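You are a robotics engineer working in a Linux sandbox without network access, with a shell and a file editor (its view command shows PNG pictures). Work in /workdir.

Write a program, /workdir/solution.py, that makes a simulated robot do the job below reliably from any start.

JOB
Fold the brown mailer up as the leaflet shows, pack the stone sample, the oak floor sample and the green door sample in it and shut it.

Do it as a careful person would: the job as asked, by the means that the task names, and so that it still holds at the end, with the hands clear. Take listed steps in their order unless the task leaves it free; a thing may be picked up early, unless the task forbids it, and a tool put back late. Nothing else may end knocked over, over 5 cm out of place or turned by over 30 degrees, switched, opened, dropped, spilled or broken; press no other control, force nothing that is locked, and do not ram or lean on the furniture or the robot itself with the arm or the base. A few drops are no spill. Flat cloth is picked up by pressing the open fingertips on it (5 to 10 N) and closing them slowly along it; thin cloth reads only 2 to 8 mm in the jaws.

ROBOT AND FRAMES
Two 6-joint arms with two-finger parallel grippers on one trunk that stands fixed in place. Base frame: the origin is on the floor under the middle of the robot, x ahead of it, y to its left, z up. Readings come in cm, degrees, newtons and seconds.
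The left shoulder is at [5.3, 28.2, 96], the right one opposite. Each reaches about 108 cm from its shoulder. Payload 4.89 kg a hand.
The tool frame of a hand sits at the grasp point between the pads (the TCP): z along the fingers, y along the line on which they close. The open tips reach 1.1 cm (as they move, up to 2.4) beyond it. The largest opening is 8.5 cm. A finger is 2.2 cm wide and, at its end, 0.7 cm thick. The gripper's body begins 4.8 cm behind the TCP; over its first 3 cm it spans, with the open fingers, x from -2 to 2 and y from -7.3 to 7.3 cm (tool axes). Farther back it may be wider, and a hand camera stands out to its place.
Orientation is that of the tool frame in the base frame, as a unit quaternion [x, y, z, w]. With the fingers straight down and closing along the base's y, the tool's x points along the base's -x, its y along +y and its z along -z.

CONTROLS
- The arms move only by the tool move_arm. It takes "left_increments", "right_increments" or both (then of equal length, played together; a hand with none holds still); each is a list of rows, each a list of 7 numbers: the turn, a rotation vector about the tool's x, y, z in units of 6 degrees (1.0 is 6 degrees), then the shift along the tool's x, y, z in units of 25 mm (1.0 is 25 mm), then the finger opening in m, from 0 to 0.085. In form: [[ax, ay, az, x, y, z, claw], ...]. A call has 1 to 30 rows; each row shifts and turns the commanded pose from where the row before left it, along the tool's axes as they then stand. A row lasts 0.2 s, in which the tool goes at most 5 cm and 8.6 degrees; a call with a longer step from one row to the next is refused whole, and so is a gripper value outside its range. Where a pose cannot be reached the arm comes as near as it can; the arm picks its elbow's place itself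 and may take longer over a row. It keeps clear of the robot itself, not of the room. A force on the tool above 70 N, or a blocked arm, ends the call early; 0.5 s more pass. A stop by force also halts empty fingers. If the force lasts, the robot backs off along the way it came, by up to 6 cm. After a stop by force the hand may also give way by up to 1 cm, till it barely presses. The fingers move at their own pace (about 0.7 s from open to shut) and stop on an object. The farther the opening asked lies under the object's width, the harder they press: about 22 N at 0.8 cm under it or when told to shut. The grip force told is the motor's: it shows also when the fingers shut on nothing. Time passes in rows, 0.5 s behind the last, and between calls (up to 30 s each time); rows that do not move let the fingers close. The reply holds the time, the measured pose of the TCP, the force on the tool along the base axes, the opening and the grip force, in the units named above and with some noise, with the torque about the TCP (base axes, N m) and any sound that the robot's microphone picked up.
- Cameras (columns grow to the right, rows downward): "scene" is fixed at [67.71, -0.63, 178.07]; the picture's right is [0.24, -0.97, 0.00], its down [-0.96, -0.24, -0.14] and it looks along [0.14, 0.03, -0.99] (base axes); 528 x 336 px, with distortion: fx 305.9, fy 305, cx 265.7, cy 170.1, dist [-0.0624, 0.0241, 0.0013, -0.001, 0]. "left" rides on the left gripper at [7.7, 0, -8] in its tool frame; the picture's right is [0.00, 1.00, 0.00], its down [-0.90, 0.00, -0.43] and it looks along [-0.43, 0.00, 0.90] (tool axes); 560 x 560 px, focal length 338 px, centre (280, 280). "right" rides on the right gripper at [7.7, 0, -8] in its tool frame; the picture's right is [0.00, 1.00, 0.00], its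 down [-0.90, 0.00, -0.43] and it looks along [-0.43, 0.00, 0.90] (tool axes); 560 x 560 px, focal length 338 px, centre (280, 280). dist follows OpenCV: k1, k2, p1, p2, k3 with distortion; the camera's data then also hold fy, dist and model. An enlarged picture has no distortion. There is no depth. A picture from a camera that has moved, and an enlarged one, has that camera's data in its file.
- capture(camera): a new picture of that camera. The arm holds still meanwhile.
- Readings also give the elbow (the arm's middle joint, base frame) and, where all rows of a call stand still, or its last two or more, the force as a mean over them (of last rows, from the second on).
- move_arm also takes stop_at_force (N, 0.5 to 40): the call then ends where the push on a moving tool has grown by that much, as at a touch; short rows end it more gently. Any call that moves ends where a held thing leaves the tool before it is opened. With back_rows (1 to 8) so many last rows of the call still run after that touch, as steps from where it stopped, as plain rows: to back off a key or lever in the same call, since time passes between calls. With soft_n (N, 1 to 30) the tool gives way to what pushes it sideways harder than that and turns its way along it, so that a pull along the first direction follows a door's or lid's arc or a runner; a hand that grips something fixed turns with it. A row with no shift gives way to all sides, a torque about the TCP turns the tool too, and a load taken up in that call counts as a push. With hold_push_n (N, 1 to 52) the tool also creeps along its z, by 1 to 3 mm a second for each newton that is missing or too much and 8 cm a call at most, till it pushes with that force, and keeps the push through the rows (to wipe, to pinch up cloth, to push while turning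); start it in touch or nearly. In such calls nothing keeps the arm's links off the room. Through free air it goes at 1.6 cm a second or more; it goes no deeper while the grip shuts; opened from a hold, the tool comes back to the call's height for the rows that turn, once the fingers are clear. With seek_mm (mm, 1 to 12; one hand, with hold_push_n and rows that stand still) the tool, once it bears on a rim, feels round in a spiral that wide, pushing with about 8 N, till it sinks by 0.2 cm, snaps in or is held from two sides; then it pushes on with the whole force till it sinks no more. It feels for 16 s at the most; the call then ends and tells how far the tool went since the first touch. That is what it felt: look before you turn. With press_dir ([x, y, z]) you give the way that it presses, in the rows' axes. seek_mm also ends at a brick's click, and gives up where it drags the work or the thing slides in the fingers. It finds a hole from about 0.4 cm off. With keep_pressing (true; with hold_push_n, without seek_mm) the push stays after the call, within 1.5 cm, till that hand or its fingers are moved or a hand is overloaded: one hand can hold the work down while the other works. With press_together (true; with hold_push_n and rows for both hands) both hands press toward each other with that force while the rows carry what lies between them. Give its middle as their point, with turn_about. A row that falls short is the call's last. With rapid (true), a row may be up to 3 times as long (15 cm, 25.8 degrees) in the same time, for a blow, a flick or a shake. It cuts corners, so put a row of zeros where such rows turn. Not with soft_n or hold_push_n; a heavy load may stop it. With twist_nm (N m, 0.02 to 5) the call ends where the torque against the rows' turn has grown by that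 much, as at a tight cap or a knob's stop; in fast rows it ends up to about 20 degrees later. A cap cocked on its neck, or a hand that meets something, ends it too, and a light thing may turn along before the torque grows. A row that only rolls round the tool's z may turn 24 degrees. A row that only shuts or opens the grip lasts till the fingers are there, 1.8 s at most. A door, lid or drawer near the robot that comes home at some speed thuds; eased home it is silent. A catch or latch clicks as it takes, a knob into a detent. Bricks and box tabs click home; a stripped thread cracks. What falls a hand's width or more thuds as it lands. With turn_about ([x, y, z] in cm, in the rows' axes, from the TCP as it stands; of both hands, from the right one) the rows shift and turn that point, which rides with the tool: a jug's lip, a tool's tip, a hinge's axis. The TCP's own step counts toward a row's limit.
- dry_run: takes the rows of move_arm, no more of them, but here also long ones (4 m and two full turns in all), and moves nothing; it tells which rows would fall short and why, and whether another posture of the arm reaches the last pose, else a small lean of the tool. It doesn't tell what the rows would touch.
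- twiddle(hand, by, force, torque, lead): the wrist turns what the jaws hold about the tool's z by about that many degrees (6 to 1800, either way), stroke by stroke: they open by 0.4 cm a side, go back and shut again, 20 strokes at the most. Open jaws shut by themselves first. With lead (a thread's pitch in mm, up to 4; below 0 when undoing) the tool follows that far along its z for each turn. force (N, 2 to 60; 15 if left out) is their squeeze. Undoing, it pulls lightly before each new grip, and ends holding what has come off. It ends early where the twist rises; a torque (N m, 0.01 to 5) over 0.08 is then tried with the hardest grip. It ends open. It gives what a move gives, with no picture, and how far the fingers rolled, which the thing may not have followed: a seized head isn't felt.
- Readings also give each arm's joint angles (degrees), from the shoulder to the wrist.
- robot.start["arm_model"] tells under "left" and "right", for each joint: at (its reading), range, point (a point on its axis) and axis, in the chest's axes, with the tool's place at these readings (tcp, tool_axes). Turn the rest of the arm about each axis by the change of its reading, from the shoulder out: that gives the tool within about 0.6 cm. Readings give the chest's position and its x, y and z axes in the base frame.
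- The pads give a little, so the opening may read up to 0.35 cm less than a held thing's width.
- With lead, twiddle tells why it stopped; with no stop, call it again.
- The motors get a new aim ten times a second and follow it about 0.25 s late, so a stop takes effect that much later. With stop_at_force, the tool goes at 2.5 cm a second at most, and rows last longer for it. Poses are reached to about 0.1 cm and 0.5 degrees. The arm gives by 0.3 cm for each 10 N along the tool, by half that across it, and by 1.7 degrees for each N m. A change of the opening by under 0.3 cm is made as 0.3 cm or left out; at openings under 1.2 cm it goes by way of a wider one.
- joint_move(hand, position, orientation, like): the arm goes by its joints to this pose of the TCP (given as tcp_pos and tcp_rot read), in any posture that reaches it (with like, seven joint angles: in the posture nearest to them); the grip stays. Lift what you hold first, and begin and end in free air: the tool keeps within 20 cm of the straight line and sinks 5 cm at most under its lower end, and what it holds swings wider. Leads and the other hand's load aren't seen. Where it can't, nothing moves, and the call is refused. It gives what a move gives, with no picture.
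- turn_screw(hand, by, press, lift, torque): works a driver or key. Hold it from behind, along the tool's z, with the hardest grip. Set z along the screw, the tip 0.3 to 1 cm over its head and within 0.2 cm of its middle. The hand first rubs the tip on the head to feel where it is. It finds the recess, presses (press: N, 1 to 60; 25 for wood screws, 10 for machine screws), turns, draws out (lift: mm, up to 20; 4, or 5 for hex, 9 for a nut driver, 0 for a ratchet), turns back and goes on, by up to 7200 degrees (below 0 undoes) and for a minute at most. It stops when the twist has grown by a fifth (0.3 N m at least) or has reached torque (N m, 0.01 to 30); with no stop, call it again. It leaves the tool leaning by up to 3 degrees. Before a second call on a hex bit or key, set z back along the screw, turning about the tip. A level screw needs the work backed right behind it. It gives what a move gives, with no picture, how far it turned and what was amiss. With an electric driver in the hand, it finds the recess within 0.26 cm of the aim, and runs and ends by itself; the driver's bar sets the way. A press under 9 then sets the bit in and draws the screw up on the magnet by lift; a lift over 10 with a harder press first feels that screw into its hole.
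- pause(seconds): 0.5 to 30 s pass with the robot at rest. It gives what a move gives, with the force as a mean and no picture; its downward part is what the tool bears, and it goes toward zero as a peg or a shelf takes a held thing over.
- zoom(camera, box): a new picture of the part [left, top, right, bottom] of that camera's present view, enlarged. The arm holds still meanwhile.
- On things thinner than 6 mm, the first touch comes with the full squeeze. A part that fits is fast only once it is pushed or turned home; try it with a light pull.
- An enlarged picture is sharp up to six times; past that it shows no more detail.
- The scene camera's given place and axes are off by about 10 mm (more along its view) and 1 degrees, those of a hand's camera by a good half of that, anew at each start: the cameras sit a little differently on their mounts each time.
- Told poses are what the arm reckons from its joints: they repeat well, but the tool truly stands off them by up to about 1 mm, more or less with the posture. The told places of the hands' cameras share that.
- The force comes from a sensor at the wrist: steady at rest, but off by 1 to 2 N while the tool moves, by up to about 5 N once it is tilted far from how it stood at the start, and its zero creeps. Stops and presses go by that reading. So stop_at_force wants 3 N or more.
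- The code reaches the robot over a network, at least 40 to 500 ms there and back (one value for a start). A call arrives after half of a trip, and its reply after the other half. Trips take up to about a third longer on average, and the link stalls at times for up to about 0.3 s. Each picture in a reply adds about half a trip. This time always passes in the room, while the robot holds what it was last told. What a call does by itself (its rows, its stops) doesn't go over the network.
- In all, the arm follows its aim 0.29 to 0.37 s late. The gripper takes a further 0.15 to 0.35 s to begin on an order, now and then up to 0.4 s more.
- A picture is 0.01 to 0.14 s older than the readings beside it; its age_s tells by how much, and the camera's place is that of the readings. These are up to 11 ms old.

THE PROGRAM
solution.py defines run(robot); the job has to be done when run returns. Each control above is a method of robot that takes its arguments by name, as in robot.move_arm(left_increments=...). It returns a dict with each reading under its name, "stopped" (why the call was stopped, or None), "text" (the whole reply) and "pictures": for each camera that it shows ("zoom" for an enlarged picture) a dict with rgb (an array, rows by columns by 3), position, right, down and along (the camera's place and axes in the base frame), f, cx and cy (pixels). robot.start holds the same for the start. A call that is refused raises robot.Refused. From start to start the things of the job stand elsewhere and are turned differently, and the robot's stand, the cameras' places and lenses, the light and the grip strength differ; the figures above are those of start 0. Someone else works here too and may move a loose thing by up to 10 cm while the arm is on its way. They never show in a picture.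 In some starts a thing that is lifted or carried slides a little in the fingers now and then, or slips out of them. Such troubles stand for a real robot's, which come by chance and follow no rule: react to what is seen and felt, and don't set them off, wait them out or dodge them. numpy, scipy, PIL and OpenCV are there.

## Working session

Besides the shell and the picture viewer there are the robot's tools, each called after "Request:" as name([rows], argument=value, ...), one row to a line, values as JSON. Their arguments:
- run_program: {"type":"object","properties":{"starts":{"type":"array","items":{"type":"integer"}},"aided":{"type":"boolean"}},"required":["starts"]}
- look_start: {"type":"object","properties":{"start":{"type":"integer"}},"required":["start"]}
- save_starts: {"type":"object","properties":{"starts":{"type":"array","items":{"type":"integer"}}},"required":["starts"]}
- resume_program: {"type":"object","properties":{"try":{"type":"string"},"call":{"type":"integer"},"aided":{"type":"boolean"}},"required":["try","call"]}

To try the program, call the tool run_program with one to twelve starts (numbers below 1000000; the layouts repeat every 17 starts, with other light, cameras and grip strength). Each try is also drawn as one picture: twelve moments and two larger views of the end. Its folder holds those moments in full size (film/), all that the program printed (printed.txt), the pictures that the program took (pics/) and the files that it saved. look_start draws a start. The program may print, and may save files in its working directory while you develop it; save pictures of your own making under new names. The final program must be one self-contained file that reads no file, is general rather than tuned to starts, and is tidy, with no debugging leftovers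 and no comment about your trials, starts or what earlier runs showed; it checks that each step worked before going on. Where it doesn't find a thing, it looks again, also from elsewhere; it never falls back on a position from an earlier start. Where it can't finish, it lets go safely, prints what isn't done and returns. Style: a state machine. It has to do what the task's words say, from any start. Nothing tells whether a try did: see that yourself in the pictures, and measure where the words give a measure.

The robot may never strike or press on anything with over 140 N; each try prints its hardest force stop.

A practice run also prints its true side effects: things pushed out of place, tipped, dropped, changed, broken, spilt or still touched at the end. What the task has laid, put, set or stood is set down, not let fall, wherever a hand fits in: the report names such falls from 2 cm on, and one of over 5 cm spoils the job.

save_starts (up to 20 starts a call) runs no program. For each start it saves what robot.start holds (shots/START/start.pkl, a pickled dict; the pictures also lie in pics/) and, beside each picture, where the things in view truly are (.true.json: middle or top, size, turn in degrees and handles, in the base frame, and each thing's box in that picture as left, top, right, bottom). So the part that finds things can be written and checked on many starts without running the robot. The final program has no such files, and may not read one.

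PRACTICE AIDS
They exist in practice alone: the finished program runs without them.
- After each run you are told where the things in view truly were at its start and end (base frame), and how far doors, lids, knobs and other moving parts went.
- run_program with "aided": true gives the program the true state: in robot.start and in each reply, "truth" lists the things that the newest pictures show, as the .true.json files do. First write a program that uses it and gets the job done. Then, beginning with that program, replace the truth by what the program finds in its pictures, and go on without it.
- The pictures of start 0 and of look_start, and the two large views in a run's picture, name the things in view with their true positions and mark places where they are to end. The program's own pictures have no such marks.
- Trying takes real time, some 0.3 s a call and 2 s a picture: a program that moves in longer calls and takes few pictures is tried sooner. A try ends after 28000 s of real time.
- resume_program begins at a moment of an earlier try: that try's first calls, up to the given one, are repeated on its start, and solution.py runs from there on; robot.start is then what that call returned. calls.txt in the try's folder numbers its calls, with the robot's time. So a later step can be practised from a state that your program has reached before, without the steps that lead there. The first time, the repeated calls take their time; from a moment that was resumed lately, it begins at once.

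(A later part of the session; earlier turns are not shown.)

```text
truly, at the start (base frame, cm): brown mailer middle [73.9, 0.6, 74.1], turned -86.0 degrees; stone sample middle [79.5, 30.4, 74.9], turned -42.0 degrees; brown mailer inside top [74.3, 0.6, 74.3], turned -86.0 degrees; oak floor sample middle [71.9, -32.7, 74.8], turned 68.0 degrees; green door sample middle [92.8, 36.1, 74.8], turned -94.0 degrees; brown mailer left inner wall middle [72.7, 20.4, 74.1], turned to 0.0 degrees (shut 90.0, open 0.0); brown mailer right front ear middle [65.6, -12.2, 74.1], turned to -0.0 degrees (shut 90.0, open 0.0); brown mailer right inner wall middle [75.2, -19.3, 74.1], turned to 0.0 degrees (shut 90.0, open 0.0); brown mailer right wall top middle [75.0, -15.9, 74.1], turned to 0.0 degrees (shut 90.0, open 0.0); brown mailer right outer wall middle [74.8, -12.4, 74.1], turned to 0.0 degrees (shut 90.0, open 0.0); brown mailer left wall top middle [72.9, 17.0, 74.1], turned to 0.0 degrees (shut 90.0, open 0.0); brown mailer left outer wall middle [73.1, 13.5, 74.1], turned to 0.0 degrees (shut 90.0, open 0.0); brown mailer front wall middle [64.7, 0.0, 74.1], turned to 0.0 degrees (shut 90.0, open 0.0); brown mailer left front ear middle [64.0, 12.2, 74.1], turned to -0.0 degrees (shut 90.0, open 0.0); brown mailer right back ear middle [83.9, -11.1, 74.1], turned to 0.0 degrees (shut 90.0, open 0.0); brown mailer left back ear middle [82.3, 13.4, 74.1], turned to 0.0 degrees (shut 90.0, open 0.0)
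truly, at the end (base frame, cm): brown mailer left wall top middle [68.5, 12.2, 80.4], turned to 91.1 degrees (shut 90.0, open 0.0); brown mailer left outer wall middle [68.5, 12.5, 77.3], turned to 89.6 degrees (shut 90.0, open 0.0); brown mailer left inner wall middle [68.5, 11.8, 77.3], turned to 88.3 degrees (shut 90.0, open 0.0); brown mailer left lid wing middle [68.5, 10.8, 77.9], turned to 103.3 degrees (shut 90.0, open 0.0); brown mailer right wall top middle [68.7, -6.8, 80.4], turned to 91.0 degrees (shut 90.0, open 0.0); brown mailer right outer wall middle [68.7, -7.2, 77.3], turned to 89.6 degrees (shut 90.0, open 0.0); brown mailer right inner wall middle [68.7, -6.5, 77.3], turned to 88.3 degrees (shut 90.0, open 0.0); brown mailer right lid wing middle [68.7, -5.7, 77.9], turned to 97.4 degrees (shut 90.0, open 0.0); brown mailer lid middle [68.6, 2.7, 80.2], turned to 91.0 degrees (shut 90.0, open 0.0)
truly, parts that move: brown mailer left inner wall turns from 90 (shut) to 0 (open) degrees: 0 at the start, 0 to 108.6 on the way, 88.3 at the end; brown mailer right front ear turns from 90 (shut) to 0 (open) degrees: -0 at the start, -0 to 170.3 on the way, 89.5 at the end; brown mailer right inner wall turns from 90 (shut) to 0 (open) degrees: 0 at the start, 0 to 109.5 on the way, 88.3 at the end; brown mailer right wall top turns from 90 (shut) to 0 (open) degrees: 0 at the start, 0 to 99.3 on the way, 91 at the end; brown mailer right outer wall turns from 90 (shut) to 0 (open) degrees: 0 at the start, -0.2 to 90.4 on the way, 89.6 at the end; brown mailer left wall top turns from 90 (shut) to 0 (open) degrees: 0 at the start, 0 to 99.3 on the way, 91.1 at the end; brown mailer left outer wall turns from 90 (shut) to 0 (open) degrees: 0 at the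 start, -0.1 to 90.4 on the way, 89.6 at the end; brown mailer front wall turns from 90 (shut) to 0 (open) degrees: 0 at the start, 0 to 109.8 on the way, 89.2 at the end
The mailer is folded, packed and shut.

start 50: the program ran to its end; ended at 212 s after 149 calls; force stops 0; side effects: none; picture: runs/048_start50/film.png
truly, at the start (base frame, cm): brown mailer middle [73.0, 0.2, 74.1], turned -95.0 degrees; stone sample middle [63.1, 21.6, 74.9], turned 104.0 degrees; brown mailer inside top [73.4, 0.2, 74.3], turned -95.0 degrees; oak floor sample middle [85.8, -41.2, 74.8], turned -120.0 degrees; green door sample middle [81.0, 33.9, 74.8], turned -46.0 degrees; brown mailer right inner wall middle [71.1, -19.6, 74.1], turned to 0.0 degrees (shut 90.0, open 0.0); brown mailer left front ear middle [64.9, 13.2, 74.1], turned to -0.0 degrees (shut 90.0, open 0.0); brown mailer right wall top middle [71.5, -16.2, 74.1], turned to 0.0 degrees (shut 90.0, open 0.0); brown mailer left inner wall middle [74.8, 20.0, 74.1], turned to 0.0 degrees (shut 90.0, open 0.0); brown mailer left wall top middle [74.5, 16.6, 74.1], turned to 0.0 degrees (shut 90.0, open 0.0); brown mailer right outer wall middle [71.8, -12.8, 74.1], turned to 0.0 degrees (shut 90.0, open 0.0); brown mailer left outer wall middle [74.1, 13.1, 74.1], turned to 0.0 degrees (shut 90.0, open 0.0); brown mailer right front ear middle [62.7, -11.2, 74.1], turned to -0.0 degrees (shut 90.0, open 0.0); brown mailer right back ear middle [81.0, -12.8, 74.1], turned to 0.0 degrees (shut 90.0, open 0.0); brown mailer front wall middle [63.7, 1.0, 74.1], turned to 0.0 degrees (shut 90.0, open 0.0); brown mailer left back ear middle [83.2, 11.5, 74.1], turned to 0.0 degrees (shut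 90.0, open 0.0)
truly, at the end (base frame, cm): brown mailer middle [73.0, 0.2, 74.1], turned -95.0 degrees; stone sample middle [63.3, 21.5, 74.9], turned 102.0 degrees; brown mailer inside top [73.4, 0.2, 74.3], turned -95.0 degrees; oak floor sample middle [85.8, -41.2, 74.8], turned -120.0 degrees; green door sample middle [81.0, 33.9, 74.8], turned -46.0 degrees; brown mailer right inner wall middle [71.1, -19.6, 74.1], turned to 0.0 degrees (shut 90.0, open 0.0); brown mailer left front ear middle [64.9, 13.2, 74.1], turned to -0.0 degrees (shut 90.0, open 0.0); brown mailer right front ear middle [62.7, -11.2, 74.1], turned to -0.0 degrees (shut 90.0, open 0.0); brown mailer right wall top middle [71.5, -16.2, 74.1], turned to 0.0 degrees (shut 90.0, open 0.0); brown mailer left inner wall middle [74.8, 20.0, 74.1], turned to 0.0 degrees (shut 90.0, open 0.0)
truly, parts that move: brown mailer right inner wall turns from 90 (shut) to 0 (open) degrees: 0 at the start, 0 to 0 on the way, 0 at the end; brown mailer left front ear turns from 90 (shut) to 0 (open) degrees: -0 at the start, -0 to -0 on the way, -0 at the end; brown mailer right wall top turns from 90 (shut) to 0 (open) degrees: 0 at the start, 0 to 0 on the way, 0 at the end; brown mailer left inner wall turns from 90 (shut) to 0 (open) degrees: 0 at the start, 0 to 0 on the way, 0 at the end; brown mailer left wall top turns from 90 (shut) to 0 (open) degrees: 0 at the start, 0 to 0 on the way, 0 at the end; brown mailer right outer wall turns from 90 (shut) to 0 (open) degrees: 0 at the start, 0 to 0 on the way, 0 at the end; brown mailer left outer wall turns from 90 (shut) to 0 (open) degrees: 0 at the start, 0 to 0 on the way, 0 at the end; brown mailer right front ear turns from 90 (shut) to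 0 (open) degrees: -0 at the start, -0 to -0 on the way, -0 at the end
clear_table: there is no room for the stone sample
clear_table: there is no room for the stone sample
clear_table: there is no room for the stone sample
clear_table: there is no room for the stone sample
clear_table: there is no room for the stone sample
clear_table: there is no room for the stone sample
Not done: fold the mailer up, pack the stone sample, pack the oak floor sample, pack the green door sample, shut the mailer

start 44: the program ran to its end; ended at 586 s after 340 calls; force stops 0; side effects: none; picture: runs/048_start44/film.png
truly, at the start (base frame, cm): brown mailer middle [81.3, 5.4, 74.1], turned 142.0 degrees; stone sample middle [81.6, 43.1, 74.9], turned 145.0 degrees; brown mailer inside top [81.1, 5.1, 74.3], turned 142.0 degrees; oak floor sample middle [78.1, -46.1, 74.8], turned 14.0 degrees; green door sample middle [104.3, 20.6, 74.8], turned -51.0 degrees; brown mailer right inner wall middle [65.6, 17.6, 74.1], turned to 0.0 degrees (shut 90.0, open 0.0); brown mailer right wall top middle [68.3, 15.5, 74.1], turned to 0.0 degrees (shut 90.0, open 0.0); brown mailer right outer wall middle [71.1, 13.4, 74.1], turned to 0.0 degrees (shut 90.0, open 0.0); brown mailer right front ear middle [77.3, 20.2, 74.1], turned to -0.0 degrees (shut 90.0, open 0.0); brown mailer right back ear middle [66.0, 5.7, 74.1], turned to 0.0 degrees (shut 90.0, open 0.0); brown mailer tuck flap middle [64.6, -16.1, 74.1], turned to -0.0 degrees (shut 90.0, open 0.0); brown mailer right lid wing middle [61.2, -2.5, 74.1], turned to 0.0 degrees (shut 90.0, open 0.0); brown mailer lid middle [70.0, -9.2, 74.1], turned to -0.0 degrees (shut 90.0, open 0.0); brown mailer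 front wall middle [87.0, 12.7, 74.1], turned to 0.0 degrees (shut 90.0, open 0.0); brown mailer back wall middle [75.6, -2.0, 74.1], turned to -0.0 degrees (shut 90.0, open 0.0); brown mailer left lid wing middle [78.7, -16.0, 74.1], turned to 0.0 degrees (shut 90.0, open 0.0)
truly, at the end (base frame, cm): brown mailer left wall top middle [69.2, 12.8, 80.4], turned to 93.1 degrees (shut 90.0, open 0.0); brown mailer left outer wall middle [69.1, 13.1, 77.3], turned to 89.6 degrees (shut 90.0, open 0.0); brown mailer left lid wing middle [69.2, 11.4, 77.9], turned to 103.3 degrees (shut 90.0, open 0.0); brown mailer left inner wall middle [69.2, 12.4, 77.3], turned to 86.3 degrees (shut 90.0, open 0.0); brown mailer right wall top middle [69.7, -6.2, 80.5], turned to 89.6 degrees (shut 90.0, open 0.0); brown mailer lid middle [69.5, 3.3, 80.2], turned to 91.2 degrees (shut 90.0, open 0.0); brown mailer right outer wall middle [69.7, -6.6, 77.3], turned to 89.6 degrees (shut 90.0, open 0.0); brown mailer right inner wall middle [69.7, -5.8, 77.4], turned to 89.7 degrees (shut 90.0, open 0.0); brown mailer right lid wing middle [69.7, -5.1, 77.9], turned to 97.3 degrees (shut 90.0, open 0.0)
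truly, parts that move: brown mailer right inner wall turns from 90 (shut) to 0 (open) degrees: 0 at the start, 0 to 110 on the way, 89.7 at the end; brown mailer right wall top turns from 90 (shut) to 0 (open) degrees: 0 at the start, 0 to 99.3 on the way, 89.6 at the end; brown mailer right outer wall turns from 90 (shut) to 0 (open) degrees: 0 at the start, -0.3 to 90.4 on the way, 89.6 at the end; brown mailer right front ear turns from 90 (shut) to 0 (open) degrees: -0 at the start, -0 to 170.2 on the way, 89.5 at the end; brown mailer right back ear turns from 90 (shut) to 0 (open) degrees: 0 at the start, -77.9 to 162.8 on the way, 89.5 at the end; brown mailer tuck flap turns from 90 (shut) to 0 (open) degrees: -0 at the start, -3.1 to 114.9 on the way, 88.4 at the end; brown mailer right lid wing turns from 90 (shut) to 0 (open) degrees: 0 at the start, 0 to 172 on the way, 97.3 at the end; brown mailer lid turns from 90 (shut) to 0 (open) degrees: -0 at the start, -38.5 to 91.2 on the way, 91.2 at the end
The mailer is folded, packed and shut.

start 48: the program ran to its end; ended at 578 s after 362 calls; force stops 0; side effects: none; picture: runs/048_start48/film.png
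truly, at the start (base frame, cm): brown mailer middle [88.9, 8.2, 74.1], turned 101.0 degrees; stone sample middle [67.0, 38.3, 74.9], turned 35.0 degrees; brown mailer inside top [88.5, 8.1, 74.3], turned 101.0 degrees; oak floor sample middle [72.9, -37.1, 74.8], turned 125.0 degrees; green door sample middle [77.8, 42.3, 74.8], turned 27.0 degrees; brown mailer left lid wing middle [72.9, -6.3, 74.1], turned to 0.0 degrees (shut 90.0, open 0.0); brown mailer tuck flap middle [62.2, 2.8, 74.1], turned to -0.0 degrees (shut 90.0, open 0.0); brown mailer lid middle [70.8, 4.5, 74.1], turned to -0.0 degrees (shut 90.0, open 0.0); brown mailer right lid wing middle [68.6, 15.3, 74.1], turned to 0.0 degrees (shut 90.0, open 0.0); brown mailer left back ear middle [82.3, -5.7, 74.1], turned to 0.0 degrees (shut 90.0, open 0.0); brown mailer right back ear middle [77.5, 18.3, 74.1], turned to 0.0 degrees (shut 90.0, open 0.0); brown mailer back wall middle [79.8, 6.3, 74.1], turned to -0.0 degrees (shut 90.0, open 0.0); brown mailer right inner wall middle [85.0, 27.7, 74.1], turned to 0.0 degrees (shut 90.0, open 0.0); brown mailer right wall top middle [85.7, 24.3, 74.1], turned to 0.0 degrees (shut 90.0, open 0.0); brown mailer right outer wall middle [86.3, 20.9, 74.1], turned to 0.0 degrees (shut 90.0, open 0.0); brown mailer left outer wall middle [91.5, -4.6, 74.1], turned to 0.0 degrees (shut 90.0, open 0.0)
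truly, at the end (base frame, cm): brown mailer left wall top middle [67.4, 12.5, 80.5], turned to 90.0 degrees (shut 90.0, open 0.0); brown mailer left outer wall middle [67.4, 12.8, 77.3], turned to 89.6 degrees (shut 90.0, open 0.0); brown mailer left inner wall middle [67.4, 12.1, 77.4], turned to 89.4 degrees (shut 90.0, open 0.0); brown mailer left lid wing middle [67.5, 11.1, 77.9], turned to 103.3 degrees (shut 90.0, open 0.0); brown mailer right wall top middle [68.6, -6.5, 80.4], turned to 93.2 degrees (shut 90.0, open 0.0)
truly, parts that move: brown mailer left lid wing turns from 90 (shut) to 0 (open) degrees: 0 at the start, 0 to 172 on the way, 103.3 at the end; brown mailer tuck flap turns from 90 (shut) to 0 (open) degrees: -0 at the start, -3.4 to 115.6 on the way, 88.5 at the end; brown mailer lid turns from 90 (shut) to 0 (open) degrees: -0 at the start, -37.7 to 91.1 on the way, 91.1 at the end; brown mailer right lid wing turns from 90 (shut) to 0 (open) degrees: 0 at the start, -1.1 to 172 on the way, 97.8 at the end; brown mailer left back ear turns from 90 (shut) to 0 (open) degrees: 0 at the start, -78.9 to 162.9 on the way, 89.5 at the end; brown mailer right back ear turns from 90 (shut) to 0 (open) degrees: 0 at the start, -78.9 to 163.7 on the way, 89.5 at the end; brown mailer back wall turns from 90 (shut) to 0 (open) degrees: -0 at the start, -0 to 161.5 on the way, 91.1 at the end; brown mailer right inner wall turns from 90 (shut) to 0 (open) degrees: 0 at the start, 0 to 109.1 on the way, 86.1 at the end
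The mailer is folded, packed and shut.

start 62: the program ran to its end; ended at 169 s after 150 calls; force stops 0; side effects: none; picture: runs/048_start62/film.png
truly, at the start (base frame, cm): brown mailer middle [86.3, -6.3, 74.1], turned 139.0 degrees; stone sample middle [83.9, 36.3, 74.9], turned 128.0 degrees; brown mailer inside top [86.0, -6.6, 74.3], turned 139.0 degrees; oak floor sample middle [80.7, -45.6, 74.8], turned 90.0 degrees; green door sample middle [92.3, 21.0, 74.8], turned 166.0 degrees; brown mailer tuck flap middle [68.6, -27.0, 74.1], turned to -0.0 degrees (shut 90.0, open 0.0); brown mailer lid middle [74.3, -20.3, 74.1], turned to -0.0 degrees (shut 90.0, open 0.0); brown mailer left lid wing middle [82.6, -27.6, 74.1], turned to 0.0 degrees (shut 90.0, open 0.0); brown mailer right inner wall middle [71.1, 6.6, 74.1], turned to 0.0 degrees (shut 90.0, open 0.0); brown mailer right lid wing middle [65.8, -13.2, 74.1], turned to 0.0 degrees (shut 90.0, open 0.0); brown mailer right wall top middle [73.7, 4.4, 74.1], turned to 0.0 degrees (shut 90.0, open 0.0); brown mailer back wall middle [80.2, -13.4, 74.1], turned to -0.0 degrees (shut 90.0, open 0.0); brown mailer left back ear middle [89.6, -21.2, 74.1], turned to 0.0 degrees (shut 90.0, open 0.0); brown mailer right outer wall middle [76.4, 2.1, 74.1], turned to 0.0 degrees (shut 90.0, open 0.0); brown mailer right back ear middle [71.0, -5.3, 74.1], turned to 0.0 degrees (shut 90.0, open 0.0); brown mailer right front ear middle [82.9, 8.6, 74.1], turned to -0.0 degrees (shut 90.0, open 0.0)
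truly, at the end (base frame, cm): brown mailer middle [86.3, -6.3, 74.1], turned 139.0 degrees; stone sample middle [83.9, 36.3, 74.9], turned 128.0 degrees; brown mailer inside top [86.0, -6.6, 74.3], turned 139.0 degrees; oak floor sample middle [80.7, -45.6, 74.8], turned 90.0 degrees; green door sample middle [91.7, 21.0, 74.8], turned 165.0 degrees; brown mailer tuck flap middle [68.6, -27.0, 74.1], turned to -0.0 degrees (shut 90.0, open 0.0); brown mailer lid middle [74.3, -20.3, 74.1], turned to -0.0 degrees (shut 90.0, open 0.0); brown mailer left lid wing middle [82.6, -27.6, 74.1], turned to 0.0 degrees (shut 90.0, open 0.0); brown mailer right lid wing middle [65.8, -13.2, 74.1], turned to 0.0 degrees (shut 90.0, open 0.0)
truly, parts that move: brown mailer tuck flap turns from 90 (shut) to 0 (open) degrees: -0 at the start, -0 to -0 on the way, -0 at the end; brown mailer lid turns from 90 (shut) to 0 (open) degrees: -0 at the start, -0 to -0 on the way, -0 at the end; brown mailer left lid wing turns from 90 (shut) to 0 (open) degrees: 0 at the start, 0 to 0 on the way, 0 at the end; brown mailer right inner wall turns from 90 (shut) to 0 (open) degrees: 0 at the start, 0 to 0 on the way, 0 at the end; brown mailer right lid wing turns from 90 (shut) to 0 (open) degrees: 0 at the start, 0 to 0 on the way, 0 at the end; brown mailer right wall top turns from 90 (shut) to 0 (open) degrees: 0 at the start, 0 to 0 on the way, 0 at the end; brown mailer back wall turns from 90 (shut) to 0 (open) degrees: -0 at the start, -0 to -0 on the way, -0 at the end; brown mailer left back ear turns from 90 (shut) to 0 (open) degrees: 0 at the start, 0 to 0 on the way, 0 at the end
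clear_table: there is no room for the green door sample
clear_table: there is no room for the green door sample
clear_table: there is no room for the green door sample
clear_table: there is no room for the green door sample
clear_table: there is no room for the green door sample
clear_table: there is no room for the green door sample
Not done: fold the mailer up, pack the stone sample, pack the oak floor sample, pack the green door sample, shut the mailer

start 34: the program ran to its end; ended at 770 s after 412 calls; force stops 0; side effects: none; picture: runs/048_start34/film.png
truly, at the start (base frame, cm): brown mailer middle [72.8, -2.3, 74.1], turned -83.0 degrees; stone sample middle [88.5, 26.2, 74.9], turned 67.0 degrees; brown mailer inside top [73.2, -2.3, 74.3], turned -83.0 degrees; oak floor sample middle [86.1, -29.5, 74.8], turned -157.0 degrees; green door sample middle [76.3, 27.8, 74.8], turned 8.0 degrees; brown mailer right front ear middle [65.2, -15.6, 74.1], turned to -0.0 degrees (shut 90.0, open 0.0); brown mailer right inner wall middle [75.2, -22.1, 74.1], turned to 0.0 degrees (shut 90.0, open 0.0); brown mailer right wall top middle [74.8, -18.7, 74.1], turned to 0.0 degrees (shut 90.0, open 0.0); brown mailer left front ear middle [62.3, 8.7, 74.1], turned to -0.0 degrees (shut 90.0, open 0.0); brown mailer right outer wall middle [74.4, -15.2, 74.1], turned to 0.0 degrees (shut 90.0, open 0.0); brown mailer left inner wall middle [70.5, 17.4, 74.1], turned to 0.0 degrees (shut 90.0, open 0.0); brown mailer left wall top middle [70.9, 14.0, 74.1], turned to 0.0 degrees (shut 90.0, open 0.0); brown mailer left outer wall middle [71.3, 10.6, 74.1], turned to 0.0 degrees (shut 90.0, open 0.0); brown mailer front wall middle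 [63.6, -3.4, 74.1], turned to 0.0 degrees (shut 90.0, open 0.0); brown mailer right back ear middle [83.4, -13.4, 74.1], turned to 0.0 degrees (shut 90.0, open 0.0); brown mailer left back ear middle [80.5, 10.9, 74.1], turned to 0.0 degrees (shut 90.0, open 0.0)
truly, at the end (base frame, cm): brown mailer left wall top middle [68.4, 12.4, 80.4], turned to 91.7 degrees (shut 90.0, open 0.0); brown mailer left outer wall middle [68.4, 12.7, 77.3], turned to 89.6 degrees (shut 90.0, open 0.0); brown mailer left lid wing middle [68.5, 11.0, 77.9], turned to 103.3 degrees (shut 90.0, open 0.0); brown mailer left inner wall middle [68.4, 12.0, 77.3], turned to 87.6 degrees (shut 90.0, open 0.0); brown mailer right wall top middle [69.1, -6.6, 80.4], turned to 91.4 degrees (shut 90.0, open 0.0); brown mailer right outer wall middle [69.1, -7.0, 77.3], turned to 89.6 degrees (shut 90.0, open 0.0); brown mailer lid middle [68.8, 2.9, 80.2], turned to 91.3 degrees (shut 90.0, open 0.0); brown mailer right inner wall middle [69.0, -6.3, 77.3], turned to 88.0 degrees (shut 90.0, open 0.0); brown mailer right lid wing middle [69.1, -5.5, 77.9], turned to 98.8 degrees (shut 90.0, open 0.0)
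truly, parts that move: brown mailer right front ear turns from 90 (shut) to 0 (open) degrees: -0 at the start, -0 to 170.4 on the way, 89.5 at the end; brown mailer right inner wall turns from 90 (shut) to 0 (open) degrees: 0 at the start, 0 to 108.9 on the way, 88 at the end; brown mailer right wall top turns from 90 (shut) to 0 (open) degrees: 0 at the start, 0 to 99.3 on the way, 91.4 at the end; brown mailer left front ear turns from 90 (shut) to 0 (open) degrees: -0 at the start, -0 to 171.8 on the way, 89.7 at the end; brown mailer right outer wall turns from 90 (shut) to 0 (open) degrees: 0 at the start, -0.2 to 90.4 on the way, 89.6 at the end; brown mailer left inner wall turns from 90 (shut) to 0 (open) degrees: 0 at the start, 0 to 108.5 on the way, 87.6 at the end; brown mailer left wall top turns from 90 (shut) to 0 (open) degrees: 0 at the start, 0 to 99.2 on the way, 91.7 at the end; brown mailer left outer wall turns from 90 (shut) to 0 (open) degrees: 0 at the start, 0 to 90.4 on the way, 89.6 at the end
clear_table: stopped in row 3 (right hand): the held thing left the tool
clear_table: stopped in row 5 (left hand): the held thing left the tool
back_wall: stopped in row 3 (right hand): the force on the tool changed by as much as was asked
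The mailer is folded, packed and shut.
```

```bash
cd /workdir; for s in 39 40 47 34; do echo "== $s"; grep -B3 -A1 -E "TROUBLE" runs/048_start$s/log.txt | grep -vE "^(--|SAMPLES|LOOK)" | sed 's/; the commanded pose.*o / /; s/stopped in row//' | cut -c1-165; done
```

```text
== 39
#24 28s pick:1032 r[-12.7 47.9 0.4]F[0 0 0]w4.99    
#25 30s pick:1035 r[-12.7 47.9 3.1]F[0 0 0]w4.51    
#26 31s clear_tab:1433 r[-12.8 48 2.8]F[0 0 0]w0.0   STOP:the held thing left the tool 
TROUBLE  1 (right hand): the held thing left the tool
#27 32s put_back:1059    
#278 499s pinch_wal:1275 l[-8.4 0 1.5]F[-1 -1 1]w3.52    
#279 500s pinch_wal:1277 l[-9.1 0 1.5]F[-1 0 0]w2.4    
#280 502s pinch_wal:1278 l[-9.6 0 1.6]F[-3 0 -1]w0.36  Lbaea=93 Lfrea=93  
TROUBLE the left hand does not hold the card
#281 505s let_go:926 l[-9.5 0 1.9]F[0 -1 0]w2.88  Lbaea=91  
#323 578s pick:1029 l[-40.3 6.9 4.1]F[0 0 0]w7.8  sto@[80.0, 47.1, 74.9]95  
TROUBLE the stone sample is not where it was
#325 580s let_go:926 l[-40.3 6.9 4.3]F[0 0 0]w8.47  sto@[81.0, 47.8, 74.9]94  
#385 674s pick:1032 l[-39.3 21.6 0.4]F[0 -1 0]w4.99    
#386 676s pick:1035 l[-39.3 21.6 2.9]F[0 -1 0]w1.48   STOP:the held thing left the tool 
TROUBLE  2 (left hand): the held thing left the tool
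#387 677s put_back:1059    
#401 698s pick:1032 l[-39.5 21.8 0.5]F[0 0 1]w4.99    
#402 699s pick:1035 l[-39.5 21.7 3.2]F[0 -1 -1]w4.99  gre@[90.2, 42.0, 77.5]-20  
#403 703s lay_in:1082 l[-17.1 0.1 3]F[0 0 0]w3.89  gre@[68.2, 23.8, 74.8]-2 STOP:the held thing left the tool 
TROUBLE  12 (left hand): the held thing left the tool
#404 704s put_back:1059    
#418 725s pick:1032 l[-20.6 0.2 0.4]F[0 0 0]w4.99    
#419 726s pick:1035 l[-20.5 0.1 3.2]F[-1 -1 -1]w4.99  gre@[68.1, 23.8, 77.6]0  
#420 728s lay_in:1082 l[-17 0.3 2.9]F[0 0 0]w2.83  gre@[68.4, 25.7, 74.8]-3 STOP:the held thing left the tool 
TROUBLE  5 (left hand): the held thing left the tool
#421 729s put_back:1059    
== 40
#45 56s pick:1032 l[-9.6 -16.3 0.5]F[0 0 0]w4.99    
#46 58s pick:1035 l[-9.7 -16.3 3.1]F[0 0 0]w4.2    
#47 58s clear_tab:1433 l[-9.7 -16.3 2.9]F[0 0 0]w2.09   STOP:the held thing left the tool 
TROUBLE  1 (left hand): the held thing left the tool
#48 59s put_back:1059    
== 47
#278 483s pinch_wal:1274 l[-8.2 0 3.3]F[1 -1 3]w5.0  Linwa=30 Lwato=99  
#279 485s pinch_wal:1275 l[-8.5 0 1.5]F[1 0 2]w3.53  Lfrea=94 Linwa=52  
#280 487s pinch_wal:1277 l[-9.1 0 1.4]F[2 0 0]w2.63  Lbaea=90 Lfrea=90 Linwa=65 Lwato=97 STOP:the held thing left the tool 
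TROUBLE  3 (left hand): the held thing left the tool
#281 489s let_go:926 l[-9.1 0 1.8]F[1 0 1]w5.15  Linwa=54 Louwa=89 Lwato=94  
== 34
#45 64s pick:1032 r[28.4 10 0.4]F[-1 1 1]w5.0    
#46 65s pick:1035 r[28.4 10.1 3.1]F[0 0 0]w5.0  oak@[86.1, -29.4, 77.6]-157  
#47 67s clear_tab:1433 r[35.4 8.4 3]F[-1 1 0]w3.89  oak@[85.4, -35.5, 74.8]-176 STOP:the held thing left the tool 
TROUBLE  3 (right hand): the held thing left the tool
#48 68s put_back:1059    
#63 90s pick:1032 l[-29.3 6.9 0.5]F[0 0 0]w5.0    
#64 91s pick:1035 l[-29.4 6.9 3.2]F[0 0 -1]w5.0  gre@[76.3, 27.7, 77.5]8  
#65 93s clear_tab:1433 l[-41.1 3.9 3.1]F[1 1 0]w3.89  gre@[72.4, 38.1, 74.8]0 STOP:the held thing left the tool 
TROUBLE  5 (left hand): the held thing left the tool
#66 94s put_back:1059    
#139 214s lift_lid:1177 r[14.9 24.5 4.9]F[0 2 0]w0.0    
#140 217s lift_lid:1178 r[15.1 24.5 -2]F[-1 1 0]w0.0    
#141 220s lift_lid:1179 r[12.1 20.2 -1.8]F[0 3 -1]w0.0  bawa=2 li=2 Rliwi=4 STOP:the force 
TROUBLE  3 (right hand): the force on the tool changed by as much as was asked
#142 224s let_go:929 l[0.9 -9.6 25.6]F[1 -1 1]w0.0 box[0.1 -0.2]-0   
```

```bash
cd /workdir; n=$(grep -m1 "STATE pack" runs/048_start46/log.txt | tr -dc 0-9); dev/lg 048_start46 $n $((n+32)) | grep -vE "rest:|let_go" | cut -c1-150; dev/lg 048_start46 12 40 | grep -E "SAMPLES|@" | cut -c1-150; dev/sm 048 | sed 's/TR\[.*\] set/set/'
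```

```text
#289 444s pick:1027 l[-43.4 4.2 11.9]F[-1 1 0]w8.53    
SAMPLES left sto [72.1 45.6] err [-0.1 -0.2] -1
#291 446s pick:1029 l[-43.4 3.9 4.1]F[0 0 0]w7.83  sto@[77.7, 43.7, 74.9]-85  
SAMPLES left
TROUBLE the stone sample is not where it was
STATE pack #295
LOOK pack 2 [67.7 2.2] -90.6 err [0.1 -0.2] 0.4 n 686
SAMPLES scene sto [80 42.6] err [0.2 -0.3] -0 gre [81.1 34.7] err [0 -0.2] -1 oak [71.9 -38.1] err [-0.1 0.3] 0
#301 456s pick:1027 l[-40.4 11.7 12]F[0 1 0]w8.53    
SAMPLES left sto [79.8 42.6] err [0 -0.3] -0 gre [81 35] err [-0.1 0.1] -1
#303 458s pick:1029 l[-40.6 11.6 4.1]F[1 -1 0]w7.8    
SAMPLES left
TROUBLE the stone sample is not where it was
STATE pack #307
LOOK pack 2 [67.7 2.2] -90.6 err [0.1 -0.2] 0.4 n 699
SAMPLES scene sto [80 42.7] err [0.2 -0.2] -2 gre [81.1 34.7] err [0 -0.2] -1 oak [71.9 -38.1] err [-0.1 0.3] 0
#313 468s pick:1027 l[-40.7 11.7 11.9]F[0 1 0]w8.53    
SAMPLES left sto [79.8 42.6] err [0 -0.3] -1 gre [81 35] err [-0.1 0.1] -1
#315 470s pick:1029 l[-40.5 11.6 4.1]F[0 0 0]w7.83    
SAMPLES left
TROUBLE the stone sample is not where it was
SAMPLES right oak [72 -33.3] err [0.2 -0.1] 0
SAMPLES right oak [72 -33.2] err [0.2 0] 0
SAMPLES right oak [72 -33.1] err [0.2 0.1] -1
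#25 25s pick:1035 r[33.1 -8.4 3.2]F[0 -1 -1]w5.0  oak@[71.9, -33.1, 77.6]101  
#26 27s clear_tab:1433 r[38.3 -9.6 3.2]F[-1 0 -1]w5.0  oak@[72.0, -38.4, 77.6]180  
#27 28s set_down:1047 r[38.3 -9.6 2]F[0 0 -1]w5.0  oak@[72.0, -38.4, 76.4]-180  
#28 31s set_down:1048 r[38.3 -9.6 0.4]F[0 0 0]w5.0  oak@[72.0, -38.4, 74.8]-180 STOP:the force 
SAMPLES scene sto [72.4 45.7] err [0.2 -0.1] 4 oak [71.9 -38.1] err [-0.1 0.3] 0 gre [71 29.5] err [0.2 -0.4] 1
SAMPLES scene sto [72.4 45.6] err [0.2 -0.2] 4 oak [71.9 -38.1] err [-0.1 0.3] 0 gre [71 29.6] err [0.2 -0.3] -0
SAMPLES left gre [70.9 29.7] err [0.1 -0.2] -0
SAMPLES left gre [70.8 29.7] err [0 -0.2] 0
048_start34 set[0.5 0.8 3 4.1 ] clk4 tuck116 0thud END shutL=88 li=91R=88tufl=88
048_start39 set[0.4 0.7 2.6 4.2 ] clk4 tuck113 0thud END shutL=86 li=91R=90tufl=88
048_start40 set[0.4 0.4 0.7 2.6 4.2 ] clk4 tuck116 0thud END shutL=88 li=91R=86tufl=88
048_start43 set[0.3 0.4 0.7 2.5 4 ] clk4 tuck112 0thud END shutL=91 li=91R=86tufl=88
048_start44 set[0.7 2.5 4.1 ] clk4 tuck115 0thud END shutL=86 li=91R=90tufl=88
048_start45 set[] clk0 tuck 0thud END clear_table
048_start46 set[0.4 0.4 ] clk4 tuck 0thud END packL=85 li=-17R=88
048_start47 set[0.4 0.5 0.4 0.7 2.5 4.1 ] clk4 tuck116 0thud END shutL=86 li=91R=90tufl=88
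048_start48 set[0.5 0.7 2.5 4.1 ] clk4 tuck116 0thud END shutL=89 li=91R=86tufl=88
048_start49 set[0.4 0.4 0.7 2.6 4.1 ] clk4 tuck115 0thud END shutL=88 li=91R=88tufl=89
048_start50 set[0.4 0.4 0.5 0.4 0.4 0.4 ] clk0 tuck 0thud END clear_table
048_start62 set[0.5 0.3 0.4 0.4 0.5 0.4 ] clk0 tuck 0thud END clear_table
```

```bash
cd /workdir; ls; wc -l src/*.py
```

```text
__pycache__
dev
pics
runs
shots
solution.py
src
start0
  101 src/d_log.py
  253 src/p1_core.py
   91 src/p2_model.py
  350 src/p3_vision.py
  146 src/p4_poses.py
  517 src/p5_bench.py
  216 src/p6_job.py
 1674 total
```

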